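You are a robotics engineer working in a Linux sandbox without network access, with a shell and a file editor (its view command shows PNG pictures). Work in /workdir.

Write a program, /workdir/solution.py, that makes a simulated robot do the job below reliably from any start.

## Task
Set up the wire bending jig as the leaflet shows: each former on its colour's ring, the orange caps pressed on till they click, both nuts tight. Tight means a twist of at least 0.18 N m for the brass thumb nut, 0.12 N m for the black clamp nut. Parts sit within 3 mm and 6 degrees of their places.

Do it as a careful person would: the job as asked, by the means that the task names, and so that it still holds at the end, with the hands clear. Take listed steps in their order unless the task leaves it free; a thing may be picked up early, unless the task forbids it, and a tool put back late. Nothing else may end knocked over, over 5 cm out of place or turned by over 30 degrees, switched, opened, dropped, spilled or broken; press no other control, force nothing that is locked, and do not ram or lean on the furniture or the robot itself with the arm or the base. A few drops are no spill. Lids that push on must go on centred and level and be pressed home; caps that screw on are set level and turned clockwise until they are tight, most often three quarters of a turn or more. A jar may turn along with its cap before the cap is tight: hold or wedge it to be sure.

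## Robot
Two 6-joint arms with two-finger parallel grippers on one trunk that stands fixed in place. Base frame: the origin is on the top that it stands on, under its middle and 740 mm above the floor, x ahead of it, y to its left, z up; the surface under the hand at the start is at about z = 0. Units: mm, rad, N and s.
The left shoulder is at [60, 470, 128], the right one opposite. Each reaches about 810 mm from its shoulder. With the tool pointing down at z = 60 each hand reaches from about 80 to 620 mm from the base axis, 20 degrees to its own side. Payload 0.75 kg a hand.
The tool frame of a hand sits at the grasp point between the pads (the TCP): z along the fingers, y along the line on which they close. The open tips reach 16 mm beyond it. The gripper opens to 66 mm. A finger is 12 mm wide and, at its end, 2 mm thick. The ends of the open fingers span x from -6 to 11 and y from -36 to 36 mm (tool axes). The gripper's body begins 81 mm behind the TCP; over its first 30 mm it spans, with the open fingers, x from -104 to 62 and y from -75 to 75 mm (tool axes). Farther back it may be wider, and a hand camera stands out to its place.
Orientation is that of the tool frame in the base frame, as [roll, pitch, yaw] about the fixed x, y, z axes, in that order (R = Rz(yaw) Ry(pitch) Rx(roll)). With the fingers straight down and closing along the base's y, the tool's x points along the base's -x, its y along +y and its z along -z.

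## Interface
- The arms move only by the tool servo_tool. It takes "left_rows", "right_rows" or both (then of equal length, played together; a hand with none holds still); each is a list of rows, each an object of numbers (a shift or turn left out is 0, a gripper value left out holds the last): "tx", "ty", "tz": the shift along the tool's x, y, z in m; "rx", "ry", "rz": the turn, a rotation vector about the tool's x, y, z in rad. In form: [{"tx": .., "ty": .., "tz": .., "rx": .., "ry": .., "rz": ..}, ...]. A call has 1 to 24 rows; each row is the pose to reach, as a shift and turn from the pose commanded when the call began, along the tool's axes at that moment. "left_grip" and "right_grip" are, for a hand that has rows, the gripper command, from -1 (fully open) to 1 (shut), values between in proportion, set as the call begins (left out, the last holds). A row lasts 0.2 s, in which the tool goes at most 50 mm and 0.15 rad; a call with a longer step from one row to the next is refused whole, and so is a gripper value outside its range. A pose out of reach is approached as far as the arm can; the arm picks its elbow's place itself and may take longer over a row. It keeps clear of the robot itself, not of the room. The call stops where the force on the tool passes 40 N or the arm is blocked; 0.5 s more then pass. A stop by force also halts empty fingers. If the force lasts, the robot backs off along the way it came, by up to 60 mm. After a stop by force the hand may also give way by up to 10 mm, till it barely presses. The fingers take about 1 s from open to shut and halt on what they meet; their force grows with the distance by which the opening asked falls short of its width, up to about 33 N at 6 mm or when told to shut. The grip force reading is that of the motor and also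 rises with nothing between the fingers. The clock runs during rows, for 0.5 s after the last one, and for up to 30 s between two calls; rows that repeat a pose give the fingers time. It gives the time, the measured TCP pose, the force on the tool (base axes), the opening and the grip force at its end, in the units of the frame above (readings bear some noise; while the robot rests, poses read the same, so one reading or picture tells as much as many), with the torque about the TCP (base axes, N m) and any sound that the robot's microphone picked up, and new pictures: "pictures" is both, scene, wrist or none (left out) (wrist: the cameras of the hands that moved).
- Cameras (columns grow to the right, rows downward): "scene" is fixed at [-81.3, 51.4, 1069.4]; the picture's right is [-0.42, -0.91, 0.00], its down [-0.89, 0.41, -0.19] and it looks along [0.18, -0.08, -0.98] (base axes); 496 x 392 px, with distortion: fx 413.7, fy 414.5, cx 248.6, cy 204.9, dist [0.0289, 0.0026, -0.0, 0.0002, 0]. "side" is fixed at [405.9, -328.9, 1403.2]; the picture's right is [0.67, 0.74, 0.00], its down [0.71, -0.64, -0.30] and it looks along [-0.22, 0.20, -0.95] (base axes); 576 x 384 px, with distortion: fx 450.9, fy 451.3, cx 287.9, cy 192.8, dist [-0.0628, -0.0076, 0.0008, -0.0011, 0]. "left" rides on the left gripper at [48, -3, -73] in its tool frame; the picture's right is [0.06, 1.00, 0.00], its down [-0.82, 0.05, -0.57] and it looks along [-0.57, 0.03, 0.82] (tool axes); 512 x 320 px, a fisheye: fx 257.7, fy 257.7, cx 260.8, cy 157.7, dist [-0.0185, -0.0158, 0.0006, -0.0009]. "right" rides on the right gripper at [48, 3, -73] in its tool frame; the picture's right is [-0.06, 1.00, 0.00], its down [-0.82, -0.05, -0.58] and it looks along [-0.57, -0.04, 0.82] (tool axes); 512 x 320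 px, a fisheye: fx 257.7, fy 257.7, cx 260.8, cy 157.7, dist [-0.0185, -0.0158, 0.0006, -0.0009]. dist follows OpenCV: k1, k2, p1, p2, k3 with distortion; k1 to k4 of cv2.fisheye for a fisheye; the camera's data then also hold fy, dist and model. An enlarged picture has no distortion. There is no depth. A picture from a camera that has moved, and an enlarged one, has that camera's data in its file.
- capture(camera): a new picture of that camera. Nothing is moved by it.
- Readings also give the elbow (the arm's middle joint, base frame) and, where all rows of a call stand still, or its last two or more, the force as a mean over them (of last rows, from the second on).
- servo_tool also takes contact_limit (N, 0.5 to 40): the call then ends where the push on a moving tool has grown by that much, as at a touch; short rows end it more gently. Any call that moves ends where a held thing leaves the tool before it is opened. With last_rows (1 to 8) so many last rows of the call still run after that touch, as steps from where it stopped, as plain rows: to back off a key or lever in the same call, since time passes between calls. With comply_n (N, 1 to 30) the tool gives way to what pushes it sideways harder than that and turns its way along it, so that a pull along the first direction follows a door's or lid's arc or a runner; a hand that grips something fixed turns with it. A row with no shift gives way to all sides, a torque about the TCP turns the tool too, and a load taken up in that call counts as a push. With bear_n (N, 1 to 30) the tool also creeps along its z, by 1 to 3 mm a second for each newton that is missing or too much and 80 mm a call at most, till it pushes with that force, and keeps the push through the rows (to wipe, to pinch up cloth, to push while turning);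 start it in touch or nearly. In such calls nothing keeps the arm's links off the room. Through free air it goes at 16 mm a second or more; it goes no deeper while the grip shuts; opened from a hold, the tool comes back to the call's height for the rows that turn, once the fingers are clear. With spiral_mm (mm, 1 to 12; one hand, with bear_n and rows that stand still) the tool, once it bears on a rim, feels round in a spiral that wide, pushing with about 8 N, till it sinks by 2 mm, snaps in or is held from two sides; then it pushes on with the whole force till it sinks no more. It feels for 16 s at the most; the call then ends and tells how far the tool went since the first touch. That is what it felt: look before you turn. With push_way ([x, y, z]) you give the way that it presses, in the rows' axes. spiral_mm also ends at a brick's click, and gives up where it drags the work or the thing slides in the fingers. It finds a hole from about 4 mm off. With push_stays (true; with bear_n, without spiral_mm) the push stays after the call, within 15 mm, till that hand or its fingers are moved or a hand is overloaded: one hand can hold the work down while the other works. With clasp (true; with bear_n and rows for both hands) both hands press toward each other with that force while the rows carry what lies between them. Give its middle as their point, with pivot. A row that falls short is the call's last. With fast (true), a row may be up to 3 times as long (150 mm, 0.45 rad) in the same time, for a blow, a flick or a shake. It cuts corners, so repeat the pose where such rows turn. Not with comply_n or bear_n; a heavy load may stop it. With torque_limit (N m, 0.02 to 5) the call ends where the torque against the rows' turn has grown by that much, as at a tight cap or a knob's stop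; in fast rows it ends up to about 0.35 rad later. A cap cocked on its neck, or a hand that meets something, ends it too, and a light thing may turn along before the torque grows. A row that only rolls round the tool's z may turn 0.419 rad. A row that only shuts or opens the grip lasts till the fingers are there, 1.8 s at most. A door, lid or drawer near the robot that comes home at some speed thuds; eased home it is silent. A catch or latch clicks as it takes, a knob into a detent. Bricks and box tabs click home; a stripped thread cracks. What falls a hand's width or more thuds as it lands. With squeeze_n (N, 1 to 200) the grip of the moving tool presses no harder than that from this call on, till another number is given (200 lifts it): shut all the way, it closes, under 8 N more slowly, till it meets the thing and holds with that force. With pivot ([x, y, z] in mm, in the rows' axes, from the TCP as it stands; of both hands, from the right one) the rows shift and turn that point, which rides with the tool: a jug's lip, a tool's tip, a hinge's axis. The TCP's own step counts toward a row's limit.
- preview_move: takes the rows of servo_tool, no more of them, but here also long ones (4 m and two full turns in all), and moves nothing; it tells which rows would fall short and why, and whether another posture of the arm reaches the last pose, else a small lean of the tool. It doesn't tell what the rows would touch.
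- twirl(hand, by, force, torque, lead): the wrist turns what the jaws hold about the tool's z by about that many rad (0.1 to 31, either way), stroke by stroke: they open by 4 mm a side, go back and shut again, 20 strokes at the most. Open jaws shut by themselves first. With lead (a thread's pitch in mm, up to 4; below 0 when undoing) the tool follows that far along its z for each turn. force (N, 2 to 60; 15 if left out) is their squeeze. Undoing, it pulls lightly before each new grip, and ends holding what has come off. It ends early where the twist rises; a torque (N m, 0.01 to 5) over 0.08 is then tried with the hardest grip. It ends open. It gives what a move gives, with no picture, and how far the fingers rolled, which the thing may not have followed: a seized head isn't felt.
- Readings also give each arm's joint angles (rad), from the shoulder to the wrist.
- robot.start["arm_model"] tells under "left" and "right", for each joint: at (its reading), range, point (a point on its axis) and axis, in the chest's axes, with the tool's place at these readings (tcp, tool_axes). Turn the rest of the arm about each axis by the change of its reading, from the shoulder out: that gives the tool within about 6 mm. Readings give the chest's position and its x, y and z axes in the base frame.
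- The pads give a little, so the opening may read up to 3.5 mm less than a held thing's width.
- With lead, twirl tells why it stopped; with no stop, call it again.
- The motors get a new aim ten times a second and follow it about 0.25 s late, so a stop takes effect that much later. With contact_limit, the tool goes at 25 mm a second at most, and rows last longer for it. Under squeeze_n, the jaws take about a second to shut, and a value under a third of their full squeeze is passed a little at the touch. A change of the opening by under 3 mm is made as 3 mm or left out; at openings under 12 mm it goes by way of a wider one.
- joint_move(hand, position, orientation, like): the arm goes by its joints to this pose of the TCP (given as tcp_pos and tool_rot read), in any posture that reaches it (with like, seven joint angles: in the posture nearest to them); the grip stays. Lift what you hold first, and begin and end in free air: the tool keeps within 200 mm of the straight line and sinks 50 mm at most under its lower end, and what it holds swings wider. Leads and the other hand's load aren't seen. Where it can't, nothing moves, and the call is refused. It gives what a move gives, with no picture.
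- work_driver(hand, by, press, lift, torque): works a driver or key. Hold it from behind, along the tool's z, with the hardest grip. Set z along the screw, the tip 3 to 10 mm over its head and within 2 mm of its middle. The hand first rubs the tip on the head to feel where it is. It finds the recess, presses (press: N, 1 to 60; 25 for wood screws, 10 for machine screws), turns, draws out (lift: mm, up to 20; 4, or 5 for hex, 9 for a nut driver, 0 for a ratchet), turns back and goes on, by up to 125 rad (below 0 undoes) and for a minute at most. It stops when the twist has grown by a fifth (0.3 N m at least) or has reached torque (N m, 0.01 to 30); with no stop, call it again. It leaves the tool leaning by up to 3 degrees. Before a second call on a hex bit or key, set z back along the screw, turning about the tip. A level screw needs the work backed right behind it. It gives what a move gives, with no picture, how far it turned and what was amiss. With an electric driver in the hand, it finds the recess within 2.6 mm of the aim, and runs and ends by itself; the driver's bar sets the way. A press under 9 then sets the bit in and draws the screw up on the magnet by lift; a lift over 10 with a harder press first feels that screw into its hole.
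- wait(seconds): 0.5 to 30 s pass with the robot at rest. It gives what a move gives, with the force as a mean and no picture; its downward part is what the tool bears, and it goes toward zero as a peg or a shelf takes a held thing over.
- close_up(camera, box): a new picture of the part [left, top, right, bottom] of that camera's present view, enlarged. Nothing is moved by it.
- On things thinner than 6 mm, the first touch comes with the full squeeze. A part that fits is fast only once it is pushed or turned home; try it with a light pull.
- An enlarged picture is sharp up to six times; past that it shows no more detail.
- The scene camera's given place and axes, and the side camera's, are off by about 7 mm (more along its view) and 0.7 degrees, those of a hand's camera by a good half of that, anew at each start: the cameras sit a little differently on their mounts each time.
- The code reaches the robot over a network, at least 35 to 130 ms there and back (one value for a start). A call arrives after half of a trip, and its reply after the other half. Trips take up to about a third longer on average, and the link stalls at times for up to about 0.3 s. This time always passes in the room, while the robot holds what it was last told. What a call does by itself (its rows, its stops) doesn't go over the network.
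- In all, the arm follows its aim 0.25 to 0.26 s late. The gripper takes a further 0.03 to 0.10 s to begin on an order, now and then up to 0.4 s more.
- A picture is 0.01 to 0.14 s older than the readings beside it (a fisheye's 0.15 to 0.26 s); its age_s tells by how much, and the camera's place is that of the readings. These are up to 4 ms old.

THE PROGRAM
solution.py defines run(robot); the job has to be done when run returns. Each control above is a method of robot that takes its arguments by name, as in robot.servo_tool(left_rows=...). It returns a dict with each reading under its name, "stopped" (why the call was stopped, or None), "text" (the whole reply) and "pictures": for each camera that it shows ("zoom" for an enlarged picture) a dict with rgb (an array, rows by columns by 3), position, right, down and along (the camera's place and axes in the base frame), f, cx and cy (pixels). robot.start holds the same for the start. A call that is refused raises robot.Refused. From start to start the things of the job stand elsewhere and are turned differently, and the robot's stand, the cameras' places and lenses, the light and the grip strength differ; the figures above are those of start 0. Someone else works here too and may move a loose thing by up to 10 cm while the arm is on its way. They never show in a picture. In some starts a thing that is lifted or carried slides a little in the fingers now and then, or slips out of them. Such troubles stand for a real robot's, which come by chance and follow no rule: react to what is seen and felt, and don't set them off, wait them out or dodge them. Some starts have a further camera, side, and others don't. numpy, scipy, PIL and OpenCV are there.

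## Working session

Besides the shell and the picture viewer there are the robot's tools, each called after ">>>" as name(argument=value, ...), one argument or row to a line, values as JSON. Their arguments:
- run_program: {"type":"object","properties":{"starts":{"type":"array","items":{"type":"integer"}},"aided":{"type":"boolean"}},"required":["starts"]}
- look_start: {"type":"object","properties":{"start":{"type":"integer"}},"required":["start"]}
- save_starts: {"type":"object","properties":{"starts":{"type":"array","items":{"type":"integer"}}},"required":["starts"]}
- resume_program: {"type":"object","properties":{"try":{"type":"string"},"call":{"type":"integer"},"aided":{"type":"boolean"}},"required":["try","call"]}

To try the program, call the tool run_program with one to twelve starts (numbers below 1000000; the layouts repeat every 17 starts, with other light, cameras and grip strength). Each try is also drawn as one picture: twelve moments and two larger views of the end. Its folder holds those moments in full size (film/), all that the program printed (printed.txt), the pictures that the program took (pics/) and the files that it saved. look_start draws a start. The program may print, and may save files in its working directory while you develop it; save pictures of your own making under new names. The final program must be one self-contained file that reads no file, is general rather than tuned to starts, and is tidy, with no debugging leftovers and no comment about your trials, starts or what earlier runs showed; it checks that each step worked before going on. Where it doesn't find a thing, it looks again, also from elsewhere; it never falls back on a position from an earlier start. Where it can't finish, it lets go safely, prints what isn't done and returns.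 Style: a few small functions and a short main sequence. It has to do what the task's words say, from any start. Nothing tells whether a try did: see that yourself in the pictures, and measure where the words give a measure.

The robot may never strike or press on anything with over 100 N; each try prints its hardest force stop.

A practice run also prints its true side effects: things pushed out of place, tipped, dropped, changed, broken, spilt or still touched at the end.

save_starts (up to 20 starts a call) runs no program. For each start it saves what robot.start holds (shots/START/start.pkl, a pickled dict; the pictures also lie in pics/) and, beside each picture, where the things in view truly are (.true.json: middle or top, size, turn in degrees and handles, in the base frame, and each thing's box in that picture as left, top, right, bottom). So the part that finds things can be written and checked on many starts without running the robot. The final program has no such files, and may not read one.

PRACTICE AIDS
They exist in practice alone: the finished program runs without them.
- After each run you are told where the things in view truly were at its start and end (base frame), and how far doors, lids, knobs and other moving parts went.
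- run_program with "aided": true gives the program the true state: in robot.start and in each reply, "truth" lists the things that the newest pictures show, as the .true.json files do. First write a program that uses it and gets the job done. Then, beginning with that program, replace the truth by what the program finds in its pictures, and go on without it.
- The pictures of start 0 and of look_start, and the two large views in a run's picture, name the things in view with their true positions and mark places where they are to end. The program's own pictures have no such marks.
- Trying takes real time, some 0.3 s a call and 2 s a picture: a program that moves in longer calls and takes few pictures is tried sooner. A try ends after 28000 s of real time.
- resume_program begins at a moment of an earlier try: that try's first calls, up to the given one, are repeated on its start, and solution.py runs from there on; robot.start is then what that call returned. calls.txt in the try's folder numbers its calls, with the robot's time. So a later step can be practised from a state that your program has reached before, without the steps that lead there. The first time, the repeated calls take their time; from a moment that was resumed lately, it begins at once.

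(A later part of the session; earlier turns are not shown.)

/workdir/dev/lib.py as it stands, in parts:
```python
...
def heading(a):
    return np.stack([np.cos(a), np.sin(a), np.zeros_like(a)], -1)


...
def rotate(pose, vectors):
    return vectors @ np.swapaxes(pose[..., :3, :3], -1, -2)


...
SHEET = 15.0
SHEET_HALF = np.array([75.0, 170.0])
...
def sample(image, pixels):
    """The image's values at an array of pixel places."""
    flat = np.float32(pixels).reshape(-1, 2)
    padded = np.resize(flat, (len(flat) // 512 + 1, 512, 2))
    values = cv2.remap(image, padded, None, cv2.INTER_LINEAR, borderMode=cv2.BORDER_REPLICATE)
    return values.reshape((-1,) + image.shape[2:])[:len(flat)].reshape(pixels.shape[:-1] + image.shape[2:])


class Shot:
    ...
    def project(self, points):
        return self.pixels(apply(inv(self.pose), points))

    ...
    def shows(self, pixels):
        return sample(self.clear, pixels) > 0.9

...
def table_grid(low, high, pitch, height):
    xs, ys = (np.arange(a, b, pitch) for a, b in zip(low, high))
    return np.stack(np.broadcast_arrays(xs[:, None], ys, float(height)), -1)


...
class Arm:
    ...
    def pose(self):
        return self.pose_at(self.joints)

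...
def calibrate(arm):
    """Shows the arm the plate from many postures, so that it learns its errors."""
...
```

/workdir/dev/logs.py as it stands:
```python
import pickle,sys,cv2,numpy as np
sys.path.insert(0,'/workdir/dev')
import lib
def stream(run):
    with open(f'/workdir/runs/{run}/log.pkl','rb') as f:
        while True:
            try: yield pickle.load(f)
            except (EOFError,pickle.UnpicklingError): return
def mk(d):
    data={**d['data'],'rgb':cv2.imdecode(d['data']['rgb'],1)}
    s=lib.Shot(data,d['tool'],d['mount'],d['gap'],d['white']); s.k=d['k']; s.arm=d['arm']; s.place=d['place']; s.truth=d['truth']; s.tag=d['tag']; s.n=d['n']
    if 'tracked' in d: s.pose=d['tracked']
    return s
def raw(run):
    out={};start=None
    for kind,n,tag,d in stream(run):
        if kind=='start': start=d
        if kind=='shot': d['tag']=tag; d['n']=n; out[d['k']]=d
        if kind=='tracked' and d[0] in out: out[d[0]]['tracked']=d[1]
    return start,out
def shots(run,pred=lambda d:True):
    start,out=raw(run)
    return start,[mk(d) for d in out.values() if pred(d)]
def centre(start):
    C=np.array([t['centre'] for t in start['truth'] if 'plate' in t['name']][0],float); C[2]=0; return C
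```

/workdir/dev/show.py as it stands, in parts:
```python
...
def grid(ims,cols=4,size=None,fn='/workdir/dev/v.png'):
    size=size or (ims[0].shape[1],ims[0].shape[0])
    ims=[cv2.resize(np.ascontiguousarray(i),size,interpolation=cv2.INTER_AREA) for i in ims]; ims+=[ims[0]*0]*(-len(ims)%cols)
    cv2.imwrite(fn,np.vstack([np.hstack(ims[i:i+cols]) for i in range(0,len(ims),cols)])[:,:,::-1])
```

>>> run_program(
  starts=[1,2,5,7,8,9,11,12,13,15,16,21],
  aided=true,
)

```text
start 1: the program ran to its end; ended at 317 s after 166 calls; force stops 0; side effects: none; picture: runs/008_start1/film.png
truly, at the start (base frame, mm): wire jig plate middle [230.0, -55.0, 35.0], turned -90.0 degrees; gold wire spool middle [318.0, 313.0, 25.0], turned -90.0 degrees; brown brake disc middle [320.0, 247.0, 15.0], turned -90.0 degrees; steel roller middle [263.0, 376.0, 7.0], turned 81.0 degrees; steel roller middle [170.0, 321.0, 12.0], turned 4.0 degrees; steel roller middle [262.0, 195.0, 17.0], turned -90.0 degrees; red former middle [360.0, -303.0, 17.0], turned -91.0 degrees; yellow former middle [315.0, -366.0, 20.0], turned -87.0 degrees; green former middle [336.0, -468.0, 16.0], turned -144.0 degrees; blue former middle [247.0, -297.0, 20.0], turned -87.0 degrees; purple former middle [379.0, -429.0, 10.0], turned -176.0 degrees; slotted wire guide middle [237.0, -485.0, 16.0], turned -16.0 degrees; brass thumb nut middle [320.0, 187.0, 18.0], turned -90.0 degrees; orange axle cap middle [331.0, 372.0, 8.0], turned 53.0 degrees; orange axle cap middle [376.0, 202.0, 9.0], turned -85.0 degrees; orange axle cap middle [219.0, 333.0, 18.0], turned -51.0 degrees
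truly, at the end (base frame, mm): wire jig plate middle [230.0, -55.0, 35.0], turned -90.0 degrees; gold wire spool middle [249.0, 263.0, 25.0], turned -87.0 degrees; brown brake disc middle [320.0, 247.0, 15.0], turned -90.0 degrees; steel roller middle [263.0, 376.0, 7.0], turned 81.0 degrees; steel roller middle [170.0, 321.0, 12.0], turned 4.0 degrees; steel roller middle [262.0, 195.0, 17.0], turned -90.0 degrees; red former middle [360.0, -303.0, 17.0], turned -91.0 degrees; yellow former middle [315.0, -366.0, 20.0], turned -87.0 degrees; green former middle [336.0, -468.0, 16.0], turned -144.0 degrees; blue former middle [247.0, -297.0, 20.0], turned -87.0 degrees; purple former middle [379.0, -429.0, 10.0], turned -176.0 degrees; slotted wire guide middle [237.0, -485.0, 16.0], turned -16.0 degrees; brass thumb nut middle [320.0, 187.0, 18.0], turned -90.0 degrees; orange axle cap middle [331.0, 372.0, 8.0], turned 53.0 degrees; orange axle cap middle [376.0, 202.0, 9.0], turned -85.0 degrees; orange axle cap middle [219.0, 333.0, 18.0], turned -51.0 degrees
real 325 cpu 6 pics 74

start 2: the program ran to its end; ended at 284 s after 158 calls; force stops 0; side effects: none; picture: runs/008_start2/film.png
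truly, at the start (base frame, mm): wire jig plate middle [330.0, -5.0, 35.0], turned -90.0 degrees; gold wire spool middle [479.0, 426.0, 15.0], turned 92.0 degrees; brown brake disc middle [275.0, 426.0, 5.0], turned -88.0 degrees; steel roller middle [321.0, 427.0, 7.0], turned 64.0 degrees; steel roller middle [424.0, 360.0, 17.0], turned -63.0 degrees; steel roller middle [456.0, 237.0, 17.0], turned -174.0 degrees; red former middle [420.0, -253.0, 20.0], turned -90.0 degrees; yellow former middle [422.0, -323.0, 20.0], turned -90.0 degrees; green former middle [448.0, -402.0, 20.0], turned -161.0 degrees; blue former middle [365.0, -411.0, 20.0], turned 1.0 degrees; purple former middle [487.0, -357.0, 9.0], turned 94.0 degrees; slotted wire guide middle [310.0, -280.0, 26.0], turned 0.0 degrees; brass thumb nut middle [481.0, 301.0, 8.0], turned 25.0 degrees; orange axle cap middle [412.0, 416.0, 8.0], turned 47.0 degrees; orange axle cap middle [417.0, 242.0, 18.0], turned 163.0 degrees; orange axle cap middle [371.0, 423.0, 8.0], turned -25.0 degrees
truly, at the end (base frame, mm): wire jig plate middle [330.0, -5.0, 35.0], turned -90.0 degrees; gold wire spool middle [479.0, 426.0, 15.0], turned 92.0 degrees; brown brake disc middle [275.0, 426.0, 5.0], turned -88.0 degrees; steel roller middle [386.0, 498.0, 7.0], turned 68.0 degrees; steel roller middle [424.0, 360.0, 17.0], turned -63.0 degrees; steel roller middle [456.0, 237.0, 17.0], turned -174.0 degrees; red former middle [420.0, -253.0, 20.0], turned -90.0 degrees; yellow former middle [422.0, -323.0, 20.0], turned -90.0 degrees; green former middle [448.0, -402.0, 20.0], turned -161.0 degrees; blue former middle [365.0, -411.0, 20.0], turned 1.0 degrees; purple former middle [487.0, -357.0, 9.0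], turned 94.0 degrees; slotted wire guide middle [310.0, -280.0, 26.0], turned 0.0 degrees; brass thumb nut middle [481.0, 301.0, 8.0], turned 25.0 degrees; orange axle cap middle [412.0, 416.0, 8.0], turned 47.0 degrees; orange axle cap middle [417.0, 242.0, 18.0], turned 163.0 degrees; orange axle cap middle [371.0, 423.0, 8.0], turned -25.0 degrees
real 290 cpu 6 pics 74

start 5: the program ran to its end; ended at 309 s after 164 calls; force stops 0; side effects: none; picture: runs/008_start5/film.png
truly, at the start (base frame, mm): wire jig plate middle [230.0, -5.0, 35.0], turned -90.0 degrees; gold wire spool middle [373.0, 392.0, 22.0], turned 89.0 degrees; brown brake disc middle [320.0, 297.0, 15.0], turned -90.0 degrees; steel roller middle [207.0, 415.0, 13.0], turned 89.0 degrees; steel roller middle [262.0, 305.0, 17.0], turned -90.0 degrees; steel roller middle [265.0, 400.0, 17.0], turned 90.0 degrees; red former middle [372.0, -235.0, 17.0], turned -116.0 degrees; yellow former middle [322.0, -323.0, 20.0], turned -90.0 degrees; green former middle [373.0, -437.0, 10.0], turned 21.0 degrees; blue former middle [258.0, -250.0, 20.0], turned -90.0 degrees; purple former middle [382.0, -359.0, 9.0], turned 95.0 degrees; slotted wire guide middle [370.0, -308.0, 16.0], turned 6.0 degrees; brass thumb nut middle [381.0, 243.0, 8.0], turned -169.0 degrees; orange axle cap middle [210.0, 365.0, 18.0], turned -90.0 degrees; orange axle cap middle [320.0, 188.0, 9.0], turned -4.0 degrees; orange axle cap middle [210.0, 245.0, 18.0], turned -90.0 degrees
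truly, at the end (base frame, mm): wire jig plate middle [230.0, -5.0, 35.0], turned -90.0 degrees; gold wire spool middle [373.0, 392.0, 22.0], turned 89.0 degrees; brown brake disc middle [320.0, 297.0, 15.0], turned -90.0 degrees; steel roller middle [207.0, 415.0, 13.0], turned 89.0 degrees; steel roller middle [262.0, 305.0, 17.0], turned -90.0 degrees; steel roller middle [265.0, 400.0, 17.0], turned 90.0 degrees; red former middle [372.0, -235.0, 17.0], turned -116.0 degrees; yellow former middle [322.0, -323.0, 20.0], turned -90.0 degrees; green former middle [373.0, -437.0, 10.0], turned 21.0 degrees; blue former middle [258.0, -250.0, 20.0], turned -90.0 degrees; purple former middle [382.0, -359.0, 9.0], turned 95.0 degrees; slotted wire guide middle [370.0, -308.0, 16.0], turned 6.0 degrees; brass thumb nut middle [381.0, 243.0, 8.0], turned -169.0 degrees; orange axle cap middle [210.0, 365.0, 18.0], turned -90.0 degrees; orange axle cap middle [320.0, 188.0, 9.0], turned -4.0 degrees; orange axle cap middle [210.0, 245.0, 18.0], turned -90.0 degrees
real 304 cpu 6 pics 74

start 7: the program ran to its end; ended at 333 s after 169 calls; force stops 0; side effects: none; picture: runs/008_start7/film.png
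truly, at the start (base frame, mm): wire jig plate middle [230.0, -105.0, 35.0], turned -90.0 degrees; gold wire spool middle [318.0, 263.0, 25.0], turned -90.0 degrees; brown brake disc middle [378.0, 191.0, 5.0], turned 8.0 degrees; steel roller middle [252.0, 303.0, 17.0], turned -142.0 degrees; steel roller middle [375.0, 283.0, 7.0], turned 117.0 degrees; steel roller middle [262.0, 145.0, 17.0], turned -90.0 degrees; red former middle [366.0, -328.0, 18.0], turned 159.0 degrees; yellow former middle [377.0, -420.0, 15.0], turned 129.0 degrees; green former middle [371.0, -480.0, 16.0], turned 75.0 degrees; blue former middle [258.0, -350.0, 20.0], turned -90.0 degrees; purple former middle [317.0, -490.0, 20.0], turned -1.0 degrees; slotted wire guide middle [210.0, -380.0, 26.0], turned 0.0 degrees; brass thumb nut middle [367.0, 130.0, 14.0], turned -25.0 degrees; orange axle cap middle [209.0, 294.0, 18.0], turned -44.0 degrees; orange axle cap middle [166.0, 320.0, 8.0], turned 31.0 degrees; orange axle cap middle [210.0, 145.0, 18.0], turned -90.0 degrees
truly, at the end (base frame, mm): wire jig plate middle [230.0, -105.0, 35.0], turned -90.0 degrees; gold wire spool middle [318.0, 263.0, 25.0], turned -90.0 degrees; brown brake disc middle [378.0, 191.0, 5.0], turned 8.0 degrees; steel roller middle [252.0, 303.0, 17.0], turned -142.0 degrees; steel roller middle [375.0, 283.0, 7.0], turned 117.0 degrees; steel roller middle [262.0, 145.0, 17.0], turned -90.0 degrees; red former middle [366.0, -328.0, 18.0], turned 159.0 degrees; yellow former middle [377.0, -420.0, 15.0], turned 129.0 degrees; green former middle [371.0, -480.0, 16.0], turned 75.0 degrees; blue former middle [258.0, -350.0, 20.0], turned -90.0 degrees; purple former middle [317.0, -490.0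, 20.0], turned -1.0 degrees; slotted wire guide middle [210.0, -380.0, 26.0], turned 0.0 degrees; brass thumb nut middle [367.0, 130.0, 14.0], turned -25.0 degrees; orange axle cap middle [237.0, 252.0, 18.0], turned -45.0 degrees; orange axle cap middle [166.0, 320.0, 8.0], turned 31.0 degrees; orange axle cap middle [210.0, 145.0, 18.0], turned -90.0 degrees
real 325 cpu 6 pics 74

start 8: the program ran to its end; ended at 338 s after 171 calls; force stops 0; side effects: none; picture: runs/008_start8/film.png
truly, at the start (base frame, mm): wire jig plate middle [230.0, -5.0, 35.0], turned -90.0 degrees; gold wire spool middle [318.0, 363.0, 25.0], turned -90.0 degrees; brown brake disc middle [320.0, 297.0, 15.0], turned -90.0 degrees; steel roller middle [198.0, 421.0, 7.0], turned 161.0 degrees; steel roller middle [262.0, 385.0, 17.0], turned 6.0 degrees; steel roller middle [366.0, 199.0, 13.0], turned -19.0 degrees; red former middle [365.0, -194.0, 17.0], turned 64.0 degrees; yellow former middle [214.0, -427.0, 10.0], turned -5.0 degrees; green former middle [378.0, -397.0, 15.0], turned -50.0 degrees; blue former middle [316.0, -294.0, 20.0], turned -126.0 degrees; purple former middle [302.0, -391.0, 20.0], turned 53.0 degrees; slotted wire guide middle [397.0, -315.0, 7.0], turned -45.0 degrees; brass thumb nut middle [320.0, 237.0, 18.0], turned -90.0 degrees; orange axle cap middle [210.0, 365.0, 18.0], turned -90.0 degrees; orange axle cap middle [259.0, 426.0, 8.0], turned 47.0 degrees; orange axle cap middle [210.0, 245.0, 18.0], turned -90.0 degrees
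truly, at the end (base frame, mm): wire jig plate middle [230.0, -5.0, 35.0], turned -90.0 degrees; gold wire spool middle [318.0, 363.0, 25.0], turned -90.0 degrees; brown brake disc middle [320.0, 297.0, 15.0], turned -90.0 degrees; steel roller middle [198.0, 421.0, 7.0], turned 161.0 degrees; steel roller middle [262.0, 385.0, 17.0], turned 6.0 degrees; steel roller middle [366.0, 199.0, 13.0], turned -19.0 degrees; red former middle [365.0, -194.0, 17.0], turned 64.0 degrees; yellow former middle [214.0, -427.0, 10.0], turned -5.0 degrees; green former middle [378.0, -397.0, 15.0], turned -50.0 degrees; blue former middle [316.0, -294.0, 20.0], turned -126.0 degrees; purple former middle [302.0, -391.0, 20.0], turned 53.0 degrees; slotted wire guide middle [397.0, -315.0, 7.0], turned -45.0 degrees; brass thumb nut middle [320.0, 237.0, 18.0], turned -90.0 degrees; orange axle cap middle [210.0, 365.0, 18.0], turned -90.0 degrees; orange axle cap middle [259.0, 426.0, 8.0], turned 47.0 degrees; orange axle cap middle [210.0, 245.0, 18.0], turned -90.0 degrees
real 327 cpu 6 pics 74

start 9: the program ran to its end; ended at 315 s after 167 calls; force stops 0; side effects: none; picture: runs/008_start9/film.png
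truly, at the start (base frame, mm): wire jig plate middle [230.0, -105.0, 35.0], turned -90.0 degrees; gold wire spool middle [318.0, 263.0, 25.0], turned -90.0 degrees; brown brake disc middle [377.0, 97.0, 5.0], turned -159.0 degrees; steel roller middle [262.0, 265.0, 17.0], turned -90.0 degrees; steel roller middle [337.0, 320.0, 7.0], turned 14.0 degrees; steel roller middle [328.0, 161.0, 17.0], turned -2.0 degrees; red former middle [317.0, -351.0, 20.0], turned -86.0 degrees; yellow former middle [327.0, -475.0, 20.0], turned -69.0 degrees; green former middle [308.0, -532.0, 10.0], turned -158.0 degrees; blue former middle [255.0, -352.0, 20.0], turned -86.0 degrees; purple former middle [385.0, -345.0, 9.0], turned 90.0 degrees; slotted wire guide middle [185.0, -559.0, 7.0], turned -21.0 degrees; brass thumb nut middle [229.0, 317.0, 10.0], turned 172.0 degrees; orange axle cap middle [137.0, 305.0, 9.0], turned 81.0 degrees; orange axle cap middle [379.0, 144.0, 8.0], turned -1.0 degrees; orange axle cap middle [381.0, 182.0, 8.0], turned 126.0 degrees
truly, at the end (base frame, mm): wire jig plate middle [230.0, -105.0, 35.0], turned -90.0 degrees; gold wire spool middle [318.0, 263.0, 25.0], turned -90.0 degrees; brown brake disc middle [377.0, 97.0, 5.0], turned -159.0 degrees; steel roller middle [262.0, 265.0, 17.0], turned -90.0 degrees; steel roller middle [337.0, 320.0, 7.0], turned 14.0 degrees; steel roller middle [328.0, 161.0, 17.0], turned -2.0 degrees; red former middle [317.0, -351.0, 20.0], turned -86.0 degrees; yellow former middle [327.0, -475.0, 20.0], turned -69.0 degrees; green former middle [308.0, -532.0, 10.0], turned -158.0 degrees; blue former middle [255.0, -352.0, 20.0], turned -86.0 degrees; purple former middle [385.0, -345.0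, 9.0], turned 90.0 degrees; slotted wire guide middle [185.0, -559.0, 7.0], turned -21.0 degrees; brass thumb nut middle [229.0, 317.0, 10.0], turned 172.0 degrees; orange axle cap middle [137.0, 305.0, 9.0], turned 81.0 degrees; orange axle cap middle [379.0, 144.0, 8.0], turned -1.0 degrees; orange axle cap middle [381.0, 182.0, 8.0], turned 126.0 degrees
real 307 cpu 5 pics 74

start 11: the program ran to its end; ended at 327 s after 167 calls; force stops 0; side effects: none; picture: runs/008_start11/film.png
truly, at the start (base frame, mm): wire jig plate middle [230.0, -5.0, 35.0], turned -90.0 degrees; gold wire spool middle [265.0, 396.0, 25.0], turned -13.0 degrees; brown brake disc middle [320.0, 297.0, 15.0], turned -90.0 degrees; steel roller middle [378.0, 390.0, 7.0], turned -81.0 degrees; steel roller middle [371.0, 251.0, 12.0], turned 62.0 degrees; steel roller middle [349.0, 192.0, 7.0], turned -146.0 degrees; red former middle [320.0, -253.0, 20.0], turned -90.0 degrees; yellow former middle [270.0, -436.0, 10.0], turned -70.0 degrees; green former middle [378.0, -396.0, 10.0], turned -122.0 degrees; blue former middle [373.0, -291.0, 10.0], turned 28.0 degrees; purple former middle [345.0, -197.0, 10.0], turned 32.0 degrees; slotted wire guide middle [181.0, -447.0, 7.0], turned 0.0 degrees; brass thumb nut middle [371.0, 302.0, 10.0], turned -14.0 degrees; orange axle cap middle [210.0, 365.0, 18.0], turned -90.0 degrees; orange axle cap middle [164.0, 402.0, 9.0], turned -101.0 degrees; orange axle cap middle [210.0, 245.0, 18.0], turned -90.0 degrees
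truly, at the end (base frame, mm): wire jig plate middle [230.0, -5.0, 35.0], turned -90.0 degrees; gold wire spool middle [265.0, 396.0, 25.0], turned -13.0 degrees; brown brake disc middle [320.0, 297.0, 15.0], turned -90.0 degrees; steel roller middle [378.0, 390.0, 7.0], turned -81.0 degrees; steel roller middle [371.0, 251.0, 12.0], turned 62.0 degrees; steel roller middle [349.0, 192.0, 7.0], turned -146.0 degrees; red former middle [320.0, -253.0, 20.0], turned -90.0 degrees; yellow former middle [270.0, -436.0, 10.0], turned -70.0 degrees; green former middle [378.0, -396.0, 10.0], turned -122.0 degrees; blue former middle [373.0, -291.0, 10.0], turned 28.0 degrees; purple former middle [345.0, -197.0, 10.0], turned 32.0 degrees; slotted wire guide middle [181.0, -447.0, 7.0], turned 0.0 degrees; brass thumb nut middle [371.0, 302.0, 10.0], turned -14.0 degrees; orange axle cap middle [210.0, 365.0, 18.0], turned -90.0 degrees; orange axle cap middle [164.0, 402.0, 9.0], turned -101.0 degrees; orange axle cap middle [210.0, 245.0, 18.0], turned -90.0 degrees
real 315 cpu 5 pics 74

start 12: the program ran to its end; ended at 302 s after 162 calls; force stops 0; side effects: none; picture: runs/008_start12/film.png
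truly, at the start (base frame, mm): wire jig plate middle [330.0, -5.0, 35.0], turned -90.0 degrees; gold wire spool middle [470.0, 397.0, 23.0], turned -36.0 degrees; brown brake disc middle [420.0, 297.0, 15.0], turned -90.0 degrees; steel roller middle [397.0, 398.0, 17.0], turned -143.0 degrees; steel roller middle [421.0, 220.0, 17.0], turned 9.0 degrees; steel roller middle [362.0, 245.0, 17.0], turned -90.0 degrees; red former middle [259.0, -430.0, 10.0], turned 137.0 degrees; yellow former middle [361.0, -434.0, 10.0], turned 108.0 degrees; green former middle [412.0, -271.0, 20.0], turned 0.0 degrees; blue former middle [358.0, -250.0, 20.0], turned -90.0 degrees; purple former middle [470.0, -261.0, 10.0], turned -37.0 degrees; slotted wire guide middle [310.0, -280.0, 26.0], turned 0.0 degrees; brass thumb nut middle [471.0, 195.0, 8.0], turned -152.0 degrees; orange axle cap middle [311.0, 429.0, 8.0], turned 148.0 degrees; orange axle cap middle [478.0, 320.0, 8.0], turned 52.0 degrees; orange axle cap middle [260.0, 423.0, 8.0], turned -180.0 degrees
truly, at the end (base frame, mm): wire jig plate middle [330.0, -5.0, 35.0], turned -90.0 degrees; gold wire spool middle [470.0, 397.0, 23.0], turned -36.0 degrees; brown brake disc middle [420.0, 297.0, 15.0], turned -90.0 degrees; steel roller middle [397.0, 398.0, 17.0], turned -143.0 degrees; steel roller middle [421.0, 220.0, 17.0], turned 9.0 degrees; steel roller middle [362.0, 245.0, 17.0], turned -90.0 degrees; red former middle [259.0, -430.0, 10.0], turned 137.0 degrees; yellow former middle [361.0, -434.0, 10.0], turned 108.0 degrees; green former middle [412.0, -271.0, 20.0], turned 0.0 degrees; blue former middle [358.0, -250.0, 20.0], turned -90.0 degrees; purple former middle [470.0, -261.0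, 10.0], turned -37.0 degrees; slotted wire guide middle [310.0, -280.0, 26.0], turned 0.0 degrees; brass thumb nut middle [471.0, 195.0, 8.0], turned -152.0 degrees; orange axle cap middle [311.0, 429.0, 8.0], turned 148.0 degrees; orange axle cap middle [478.0, 320.0, 8.0], turned 52.0 degrees; orange axle cap middle [260.0, 423.0, 8.0], turned -180.0 degrees
real 291 cpu 6 pics 75

start 13: the program ran to its end; ended at 298 s after 160 calls; force stops 0; side effects: none; picture: runs/008_start13/film.png
truly, at the start (base frame, mm): wire jig plate middle [280.0, -105.0, 35.0], turned -90.0 degrees; gold wire spool middle [426.0, 309.0, 21.0], turned 158.0 degrees; brown brake disc middle [418.0, 195.0, 12.0], turned 163.0 degrees; steel roller middle [333.0, 289.0, 17.0], turned -24.0 degrees; steel roller middle [390.0, 248.0, 17.0], turned -166.0 degrees; steel roller middle [312.0, 145.0, 17.0], turned -90.0 degrees; red former middle [430.0, -298.0, 10.0], turned 138.0 degrees; yellow former middle [366.0, -460.0, 20.0], turned -178.0 degrees; green former middle [421.0, -486.0, 16.0], turned -75.0 degrees; blue former middle [423.0, -426.0, 15.0], turned -100.0 degrees; purple former middle [359.0, -410.0, 20.0], turned 179.0 degrees; slotted wire guide middle [305.0, -533.0, 16.0], turned 122.0 degrees; brass thumb nut middle [269.0, 327.0, 8.0], turned 89.0 degrees; orange axle cap middle [212.0, 300.0, 8.0], turned -108.0 degrees; orange axle cap middle [375.0, 123.0, 18.0], turned -84.0 degrees; orange axle cap middle [435.0, 116.0, 8.0], turned -63.0 degrees
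truly, at the end (base frame, mm): wire jig plate middle [280.0, -105.0, 35.0], turned -90.0 degrees; gold wire spool middle [493.0, 237.0, 15.0], turned 164.0 degrees; brown brake disc middle [418.0, 195.0, 12.0], turned 163.0 degrees; steel roller middle [333.0, 289.0, 17.0], turned -24.0 degrees; steel roller middle [390.0, 248.0, 17.0], turned -167.0 degrees; steel roller middle [312.0, 145.0, 17.0], turned -90.0 degrees; red former middle [430.0, -298.0, 10.0], turned 138.0 degrees; yellow former middle [366.0, -460.0, 20.0], turned -178.0 degrees; green former middle [421.0, -486.0, 16.0], turned -75.0 degrees; blue former middle [423.0, -426.0, 15.0], turned -100.0 degrees; purple former middle [359.0, -410.0, 20.0], turned 179.0 degrees; slotted wire guide middle [305.0, -533.0, 16.0], turned 122.0 degrees; brass thumb nut middle [269.0, 327.0, 8.0], turned 89.0 degrees; orange axle cap middle [212.0, 300.0, 8.0], turned -108.0 degrees; orange axle cap middle [375.0, 123.0, 18.0], turned -84.0 degrees; orange axle cap middle [435.0, 116.0, 8.0], turned -63.0 degrees
real 303 cpu 6 pics 74

start 15: the program ran to its end; ended at 309 s after 166 calls; force stops 0; side effects: none; picture: runs/008_start15/film.png
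truly, at the start (base frame, mm): wire jig plate middle [330.0, -5.0, 35.0], turned -90.0 degrees; gold wire spool middle [448.0, 415.0, 23.0], turned 147.0 degrees; brown brake disc middle [432.0, 267.0, 15.0], turned 80.0 degrees; steel roller middle [350.0, 364.0, 17.0], turned -86.0 degrees; steel roller middle [263.0, 408.0, 12.0], turned -135.0 degrees; steel roller middle [359.0, 245.0, 17.0], turned -86.0 degrees; red former middle [469.0, -327.0, 17.0], turned 100.0 degrees; yellow former middle [415.0, -436.0, 10.0], turned 154.0 degrees; green former middle [479.0, -417.0, 10.0], turned 162.0 degrees; blue former middle [273.0, -432.0, 10.0], turned 94.0 degrees; purple former middle [404.0, -317.0, 20.0], turned -49.0 degrees; slotted wire guide middle [450.0, -271.0, 26.0], turned -136.0 degrees; brass thumb nut middle [469.0, 213.0, 12.0], turned -19.0 degrees; orange axle cap middle [298.0, 361.0, 18.0], turned -86.0 degrees; orange axle cap middle [307.0, 397.0, 18.0], turned 10.0 degrees; orange axle cap middle [346.0, 403.0, 18.0], turned -80.0 degrees
truly, at the end (base frame, mm): wire jig plate middle [330.0, -5.0, 35.0], turned -90.0 degrees; gold wire spool middle [448.0, 415.0, 23.0], turned 147.0 degrees; brown brake disc middle [432.0, 267.0, 15.0], turned 80.0 degrees; steel roller middle [350.0, 364.0, 17.0], turned -86.0 degrees; steel roller middle [289.0, 459.0, 7.0], turned -74.0 degrees; steel roller middle [359.0, 245.0, 17.0], turned -86.0 degrees; red former middle [469.0, -327.0, 17.0], turned 100.0 degrees; yellow former middle [415.0, -436.0, 10.0], turned 154.0 degrees; green former middle [479.0, -417.0, 10.0], turned 162.0 degrees; blue former middle [273.0, -432.0, 10.0], turned 94.0 degrees; purple former middle [404.0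, -317.0, 20.0], turned -49.0 degrees; slotted wire guide middle [450.0, -271.0, 26.0], turned -136.0 degrees; brass thumb nut middle [469.0, 213.0, 12.0], turned -19.0 degrees; orange axle cap middle [298.0, 361.0, 18.0], turned -86.0 degrees; orange axle cap middle [307.0, 397.0, 18.0], turned 10.0 degrees; orange axle cap middle [346.0, 403.0, 18.0], turned -80.0 degrees
real 323 cpu 6 pics 74

start 16: the program ran to its end; ended at 309 s after 166 calls; force stops 0; side effects: none; picture: runs/008_start16/film.png
truly, at the start (base frame, mm): wire jig plate middle [330.0, -5.0, 35.0], turned -90.0 degrees; gold wire spool middle [417.0, 411.0, 23.0], turned 100.0 degrees; brown brake disc middle [415.0, 293.0, 15.0], turned -87.0 degrees; steel roller middle [468.0, 231.0, 13.0], turned -87.0 degrees; steel roller middle [357.0, 298.0, 17.0], turned -87.0 degrees; steel roller middle [452.0, 184.0, 7.0], turned 53.0 degrees; red former middle [453.0, -203.0, 17.0], turned 101.0 degrees; yellow former middle [326.0, -427.0, 16.0], turned -140.0 degrees; green former middle [392.0, -423.0, 17.0], turned -91.0 degrees; blue former middle [478.0, -411.0, 10.0], turned -15.0 degrees; purple former middle [268.0, -420.0, 10.0], turned 173.0 degrees; slotted wire guide middle [310.0, -280.0, 26.0], turned 0.0 degrees; brass thumb nut middle [274.0, 376.0, 18.0], turned -23.0 degrees; orange axle cap middle [311.0, 429.0, 8.0], turned -158.0 degrees; orange axle cap middle [481.0, 281.0, 8.0], turned 83.0 degrees; orange axle cap middle [479.0, 342.0, 8.0], turned -95.0 degrees
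truly, at the end (base frame, mm): wire jig plate middle [330.0, -5.0, 35.0], turned -90.0 degrees; gold wire spool middle [417.0, 411.0, 23.0], turned 100.0 degrees; brown brake disc middle [415.0, 293.0, 15.0], turned -87.0 degrees; steel roller middle [468.0, 231.0, 13.0], turned -87.0 degrees; steel roller middle [357.0, 298.0, 17.0], turned -87.0 degrees; steel roller middle [452.0, 184.0, 7.0], turned 53.0 degrees; red former middle [453.0, -203.0, 17.0], turned 101.0 degrees; yellow former middle [326.0, -427.0, 16.0], turned -140.0 degrees; green former middle [392.0, -423.0, 17.0], turned -91.0 degrees; blue former middle [478.0, -411.0, 10.0], turned -15.0 degrees; purple former middle [268.0, -420.0, 10.0], turned 173.0 degrees; slotted wire guide middle [310.0, -280.0, 26.0], turned 0.0 degrees; brass thumb nut middle [274.0, 376.0, 18.0], turned -23.0 degrees; orange axle cap middle [311.0, 429.0, 8.0], turned -158.0 degrees; orange axle cap middle [481.0, 281.0, 8.0], turned 83.0 degrees; orange axle cap middle [479.0, 342.0, 8.0], turned -95.0 degrees
real 319 cpu 6 pics 74

start 21: the program ran to its end; ended at 300 s after 163 calls; force stops 0; side effects: none; picture: runs/008_start21/film.png
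truly, at the start (base frame, mm): wire jig plate middle [280.0, -5.0, 35.0], turned -90.0 degrees; gold wire spool middle [398.0, 423.0, 21.0], turned 74.0 degrees; brown brake disc middle [370.0, 297.0, 15.0], turned -90.0 degrees; steel roller middle [214.0, 411.0, 7.0], turned -97.0 degrees; steel roller middle [313.0, 381.0, 17.0], turned 91.0 degrees; steel roller middle [312.0, 245.0, 17.0], turned -90.0 degrees; red former middle [428.0, -284.0, 16.0], turned -5.0 degrees; yellow former middle [372.0, -323.0, 20.0], turned -90.0 degrees; green former middle [418.0, -392.0, 17.0], turned 127.0 degrees; blue former middle [308.0, -250.0, 20.0], turned -90.0 degrees; purple former middle [367.0, -431.0, 10.0], turned 114.0 degrees; slotted wire guide middle [372.0, -180.0, 7.0], turned 82.0 degrees; brass thumb nut middle [370.0, 237.0, 18.0], turned -90.0 degrees; orange axle cap middle [217.0, 371.0, 8.0], turned -113.0 degrees; orange axle cap middle [260.0, 305.0, 18.0], turned -90.0 degrees; orange axle cap middle [434.0, 304.0, 8.0], turned -67.0 degrees
truly, at the end (base frame, mm): wire jig plate middle [280.0, -5.0, 35.0], turned -90.0 degrees; gold wire spool middle [398.0, 423.0, 21.0], turned 74.0 degrees; brown brake disc middle [370.0, 297.0, 15.0], turned -90.0 degrees; steel roller middle [214.0, 411.0, 7.0], turned -97.0 degrees; steel roller middle [313.0, 381.0, 17.0], turned 91.0 degrees; steel roller middle [312.0, 245.0, 17.0], turned -90.0 degrees; red former middle [428.0, -284.0, 16.0], turned -5.0 degrees; yellow former middle [372.0, -323.0, 20.0], turned -90.0 degrees; green former middle [418.0, -392.0, 17.0], turned 127.0 degrees; blue former middle [308.0, -250.0, 20.0], turned -90.0 degrees; purple former middle [367.0, -431.0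, 10.0], turned 114.0 degrees; slotted wire guide middle [372.0, -180.0, 7.0], turned 82.0 degrees; brass thumb nut middle [370.0, 237.0, 18.0], turned -90.0 degrees; orange axle cap middle [217.0, 371.0, 8.0], turned -113.0 degrees; orange axle cap middle [260.0, 305.0, 18.0], turned -90.0 degrees; orange axle cap middle [434.0, 304.0, 8.0], turned -67.0 degrees
real 314 cpu 6 pics 74
```

```bash
cd /workdir; grep -h -E ">>|inf|None" runs/008_*/dev.txt | cut -c1-250 | head; grep -h foot runs/008_*/dev.txt | sed 's/.*#[0-9]*\] \([a-z]*\).*foot/\1/' | sort | tr '\n' ';' | tr -s ' '; cat > dev/t2.py <<'E'
from logs import *; from lib import *; from show import grid
ims=[]
for n in (1,7,9,11,12,21):
    st,sh=shots(f'008_start{n}',lambda d:d['tag']=='survey')
    for arm,side in (('left',1),('right',-1)):
        g=table_grid((-170,120),(280,570),1.2,10)*[1,side,1]; best=0; im=0
        for s in sh:
            if s.arm!=arm: continue
            px=s.project(g); w=s.shows(px)/norm(g-s.pose[:3,3],axis=-1)
            im=np.where((w>best)[...,None],sample(s.rgb,px),im); best=np.maximum(best,w)
        ims.append(np.uint8(np.clip(im*255,0,255))[::-1,::-side])
grid(ims,4)
E
cd dev; python3 t2.py
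```

```text
[88 166s #41] plate inf [ 0. -0. -0. -0. -0.  0.]
left [ 52.27 467.16 126.02];left [ 52.88 472.18 124.16];left [ 56.76 467.64 125.75];left [ 57.64 465.93 122.36];left [ 57.7 469.2 123.38];left [ 59.52 468.52 125.79];left [ 60.66 468.62 124.61];left [ 61.16 470.47 126.13];left [ 61.56 469.08 125.09];left [ 63.14 469.63 124.07];left [ 64.9 475.01 125.57];left [ 66.18 469.03 123.94];right [ 56.94 -468.51 130.07];right [ 57.69 -468.15 127.41];right [ 58.39 -468.53 129.6 ];right [ 61.19 -469.3 127.4 ];right [ 61.29 -464.65 126.06];right [ 63.74 -463.4 126.68];right [ 65.5 -467.17 127.63];right [ 66.35 -464.12 127.52];right [ 66.75 -466.38 127.25];right [ 71.32 -471.33 128.42];right [ 73.11 -467.05 129.76];right [ 73.33 -463.88 128.72];
```

View /workdir/dev/v.png

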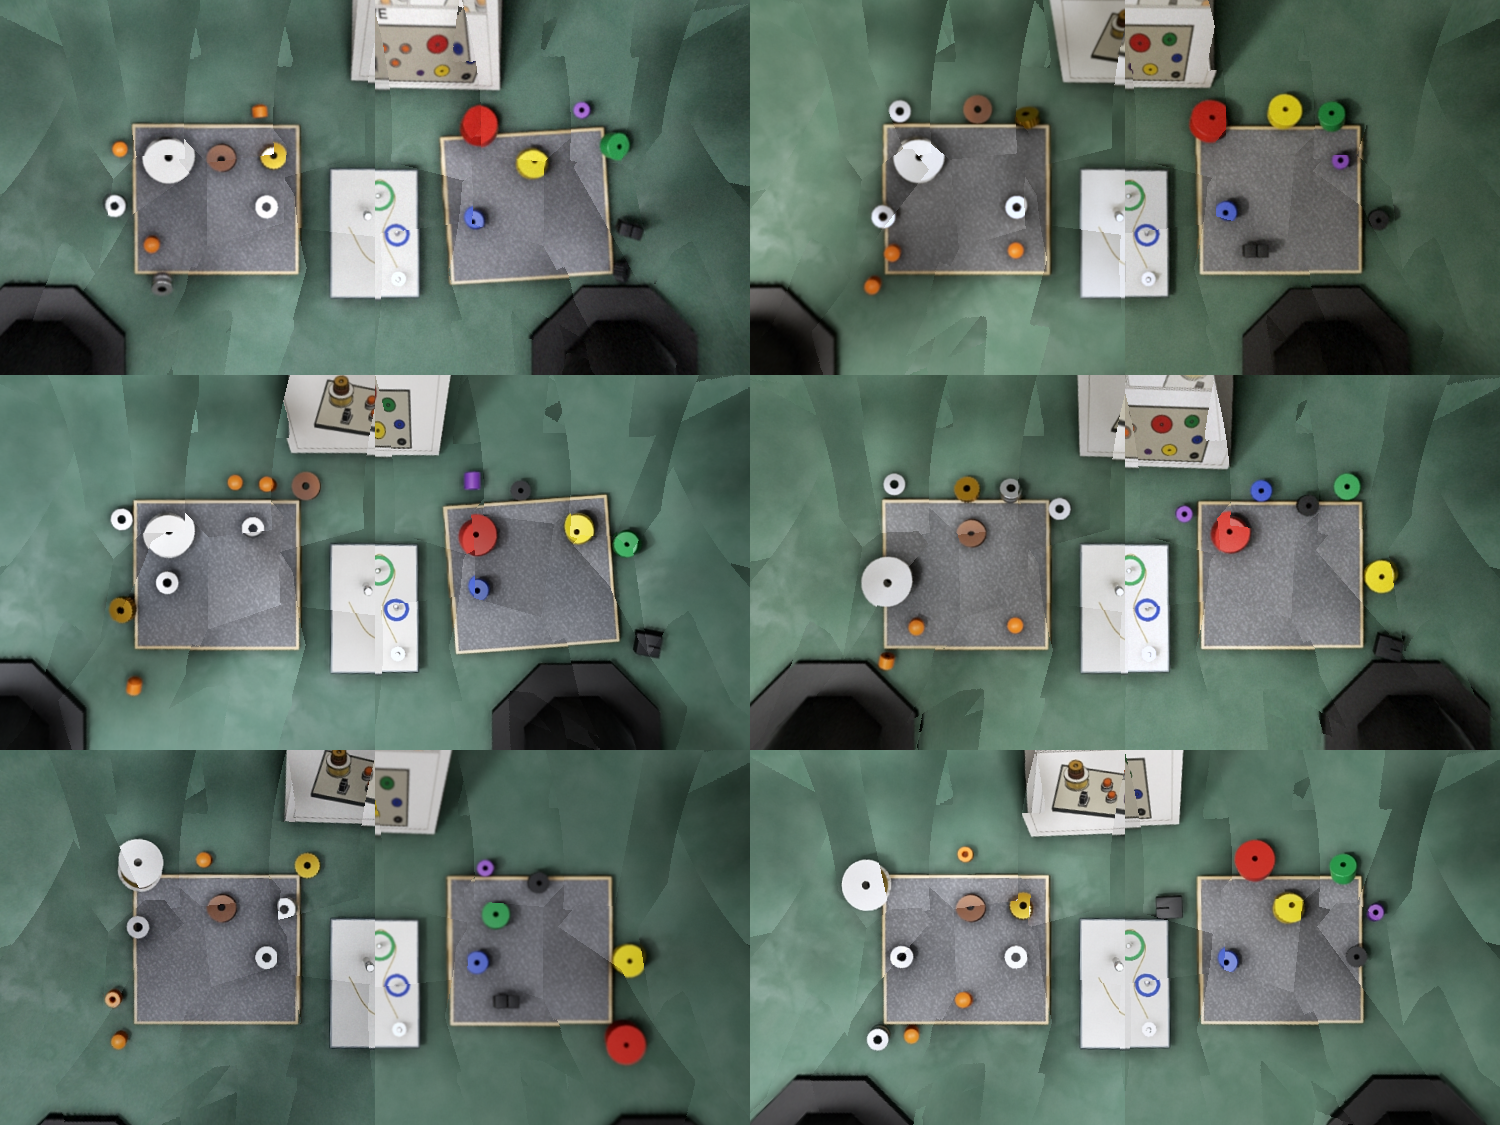

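```bash
cd /workdir
cat > dev/t3.py <<'E'
from logs import *; from lib import *; from show import grid
ims=[]
for n,tag,idx in ((7,'brass',(0,1)),(11,'slot',(0,1)),(9,'slot',(0,1)),(1,'orange',(2,3)),(12,'orange',(0,1)),(9,'purple',(0,1)),(11,'steel',(2,3)),(5,'orange',(2,3)),(13,'brown',(0,1)),(15,'brass',(0,1)),(1,'slot',(0,1))):
    st,sh=shots(f'008_start{n}',lambda d:d['tag'].startswith(tag))
    for i in idx:
        s=sh[i]; u,v=np.clip(s.project(s.place),128,384).astype(int); ims.append(np.uint8(255*(s.data['rgb'][v-128:v+128,u-128:u+128]/255)**.7))
grid(ims,6)
E
cd dev; python3 t3.py
```

```text
(no output)
```

View /workdir/dev/v.png

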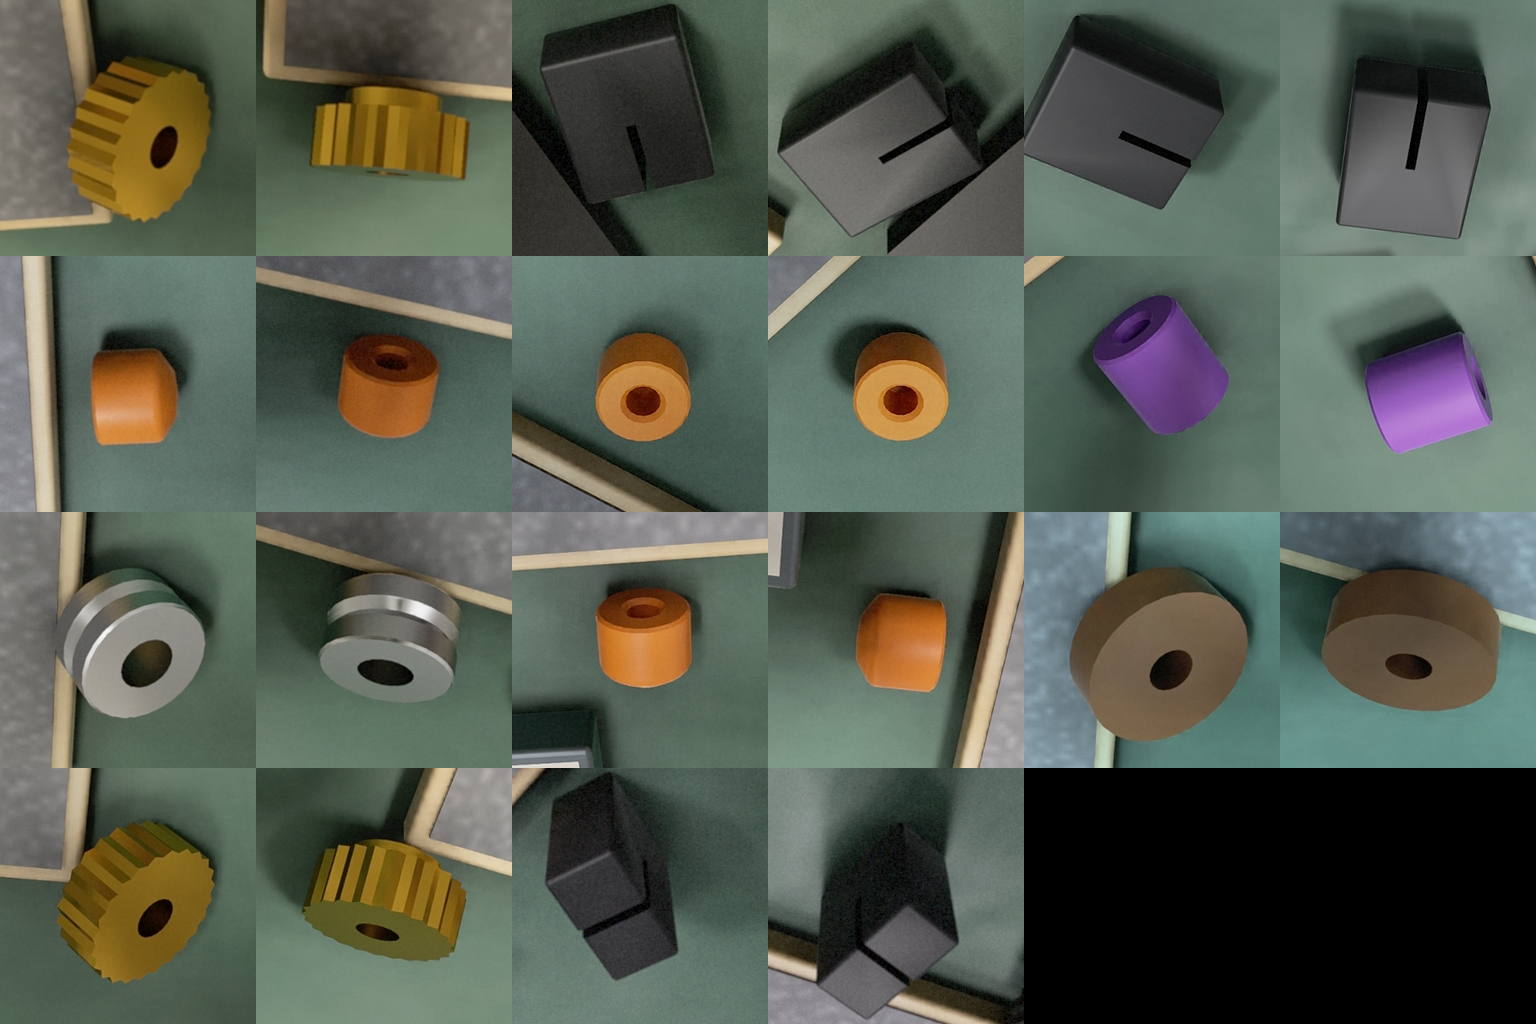

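```bash
cd /workdir && cat > dev/t4.py <<'E'
from logs import *; from lib import *
from collections import defaultdict
np.set_printoptions(precision=2,suppress=True,linewidth=200)
S=defaultdict(list)
def hsv(rgb):
    h=cv2.cvtColor(np.float32(rgb).reshape(-1,1,3),cv2.COLOR_RGB2HSV).reshape(-1,3); h[:,1]*=h[:,2]/(h[:,2]+.05); h[:,0]=(h[:,0]+40)%360-40; return h
for n in (1,2,5,7,8,9,11,12,13,15,16,21):
    st,sh=shots(f'008_start{n}'); C=centre(st); W=[]
    for s in sh:
        if s.tag=='cal' and s.k not in(1,):
            px=s.project(table_grid(-SHEET_HALF+5,SHEET_HALF-4,5,SHEET)); ok=s.shows(px)
            if ok.sum()>100 and s.arm=='left': W.append(np.median(sample(s.rgb,px)[ok]))
        if s.tag=='survey':
            sd=1 if s.arm=='left' else -1
            for nm,g in (('table',table_grid((-100,200),(-70,330),5,0)),('table',table_grid((190,260),(230,430),5,0)),('mat',table_grid((-30,240),(110,380),5,10))):
                px=s.project(g*[1,sd,1]); ok=s.shows(px)
                if ok.sum()>60: S[nm].append(np.median(hsv(sample(s.rgb,px)[ok]),0))
        if s.tag in('cal','survey'): continue
        t=min(s.truth,key=lambda t:norm(t['centre']-C-s.place))
        if norm(t['centre']-C-s.place)>3: continue
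        r=min(t['size'][:2])*.33; px=s.project(s.place+rotate(s.pose,r*heading(np.arange(0,6.28,.5))))
        S[s.tag]+=list(hsv(sample(cv2.GaussianBlur(s.rgb,(0,0),1),px)))
    print(n,sh[5].data['rgb'].mean()/sh[5].rgb.mean(),np.array(W))
for k,v in S.items():
    p=np.percentile(v,[3,15,50,85,97],axis=0); print(f'{k:20}',p[:,0].round(),p[:,1],p[:,2])
E
cd dev; python3 t4.py
```

```text
1 255.0311343232797 [0.62 0.59 0.79 0.79 0.81 0.76 0.79 0.83 0.94 0.87]
2 255.0502644961202 [0.72 0.67 0.72 0.76 0.8  0.72 0.76 0.76 0.79 0.82]
5 254.9874129338382 [0.72 0.67 0.85 0.77 0.8  0.82 0.83 0.76 0.87 0.89]
7 255.37384806191608 [0.68 0.63 0.83 0.83 0.79 0.75 0.77 0.76 0.76 0.88]
8 254.9782259766781 [0.71 0.71 0.89 0.87 0.83 0.94 0.9  0.89 0.97 0.97]
9 255.02278240567037 [0.67 0.7  0.8  0.87 0.82 0.81 0.75 0.79 0.88 0.83]
11 255.14770605849967 [0.6  0.6  0.8  0.77 0.77 0.75 0.76 0.76 0.86 0.81]
12 255.072641464615 [0.58 0.56 0.65 0.72 0.68 0.68 0.63 0.69 0.72 0.77]
13 255.45486731801196 [0.79 0.69 0.84 0.86 0.8  0.85 0.84 0.85 0.9  0.92]
15 254.9396574838772 [0.66 0.6  0.7  0.72 0.69 0.73 0.63 0.71 0.87 0.83]
16 254.98986061809597 [0.71 0.77 0.85 0.82 0.79 0.79 0.77 0.88 0.95 0.82]
21 254.97307443117828 [0.7  0.72 0.87 0.83 0.91 0.83 0.85 0.84 0.93 0.85]
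table                [135. 143. 150. 157. 159.] [0.19 0.21 0.23 0.24 0.26] [0.33 0.38 0.47 0.54 0.6 ]
mat                  [ 31. 216. 229. 233. 238.] [0.01 0.03 0.05 0.07 0.09] [0.39 0.44 0.52 0.59 0.63]
brown brake disc     [16. 19. 20. 22. 23.] [0.28 0.42 0.5  0.54 0.58] [0.18 0.25 0.38 0.5  0.56]
steel roller         [  9.  40. 219. 243. 276.] [0.01 0.02 0.04 0.08 0.27] [0.07 0.21 0.47 0.72 0.96]
brass thumb nut      [33. 38. 41. 47. 62.] [0.55 0.67 0.76 0.8  0.81] [0.12 0.23 0.44 0.69 0.83]
orange axle cap      [18. 22. 25. 30. 33.] [0.64 0.75 0.8  0.83 0.85] [0.25 0.4  0.7  0.83 0.92]
red former           [1. 2. 3. 4. 5.] [0.53 0.68 0.77 0.8  0.83] [0.26 0.4  0.61 0.78 0.84]
yellow former        [48. 49. 52. 54. 55.] [0.56 0.69 0.8  0.83 0.85] [0.27 0.38 0.69 0.84 0.91]
green former         [127. 133. 137. 139. 141.] [0.27 0.55 0.65 0.68 0.71] [0.06 0.18 0.4  0.53 0.61]
blue former          [171. 229. 230. 232. 237.] [0.27 0.59 0.72 0.75 0.78] [0.09 0.21 0.52 0.72 0.81]
purple former        [152. 262. 270. 274. 278.] [0.18 0.38 0.57 0.6  0.63] [0.05 0.15 0.39 0.63 0.8 ]
slotted wire guide   [ -1.  56. 202. 239. 273.] [0.01 0.02 0.04 0.09 0.14] [0.01 0.03 0.07 0.24 0.34]
gold wire spool      [-12.  41. 208. 261. 293.] [0.   0.   0.01 0.32 0.63] [0.36 0.5  0.76 0.86 0.91]
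```

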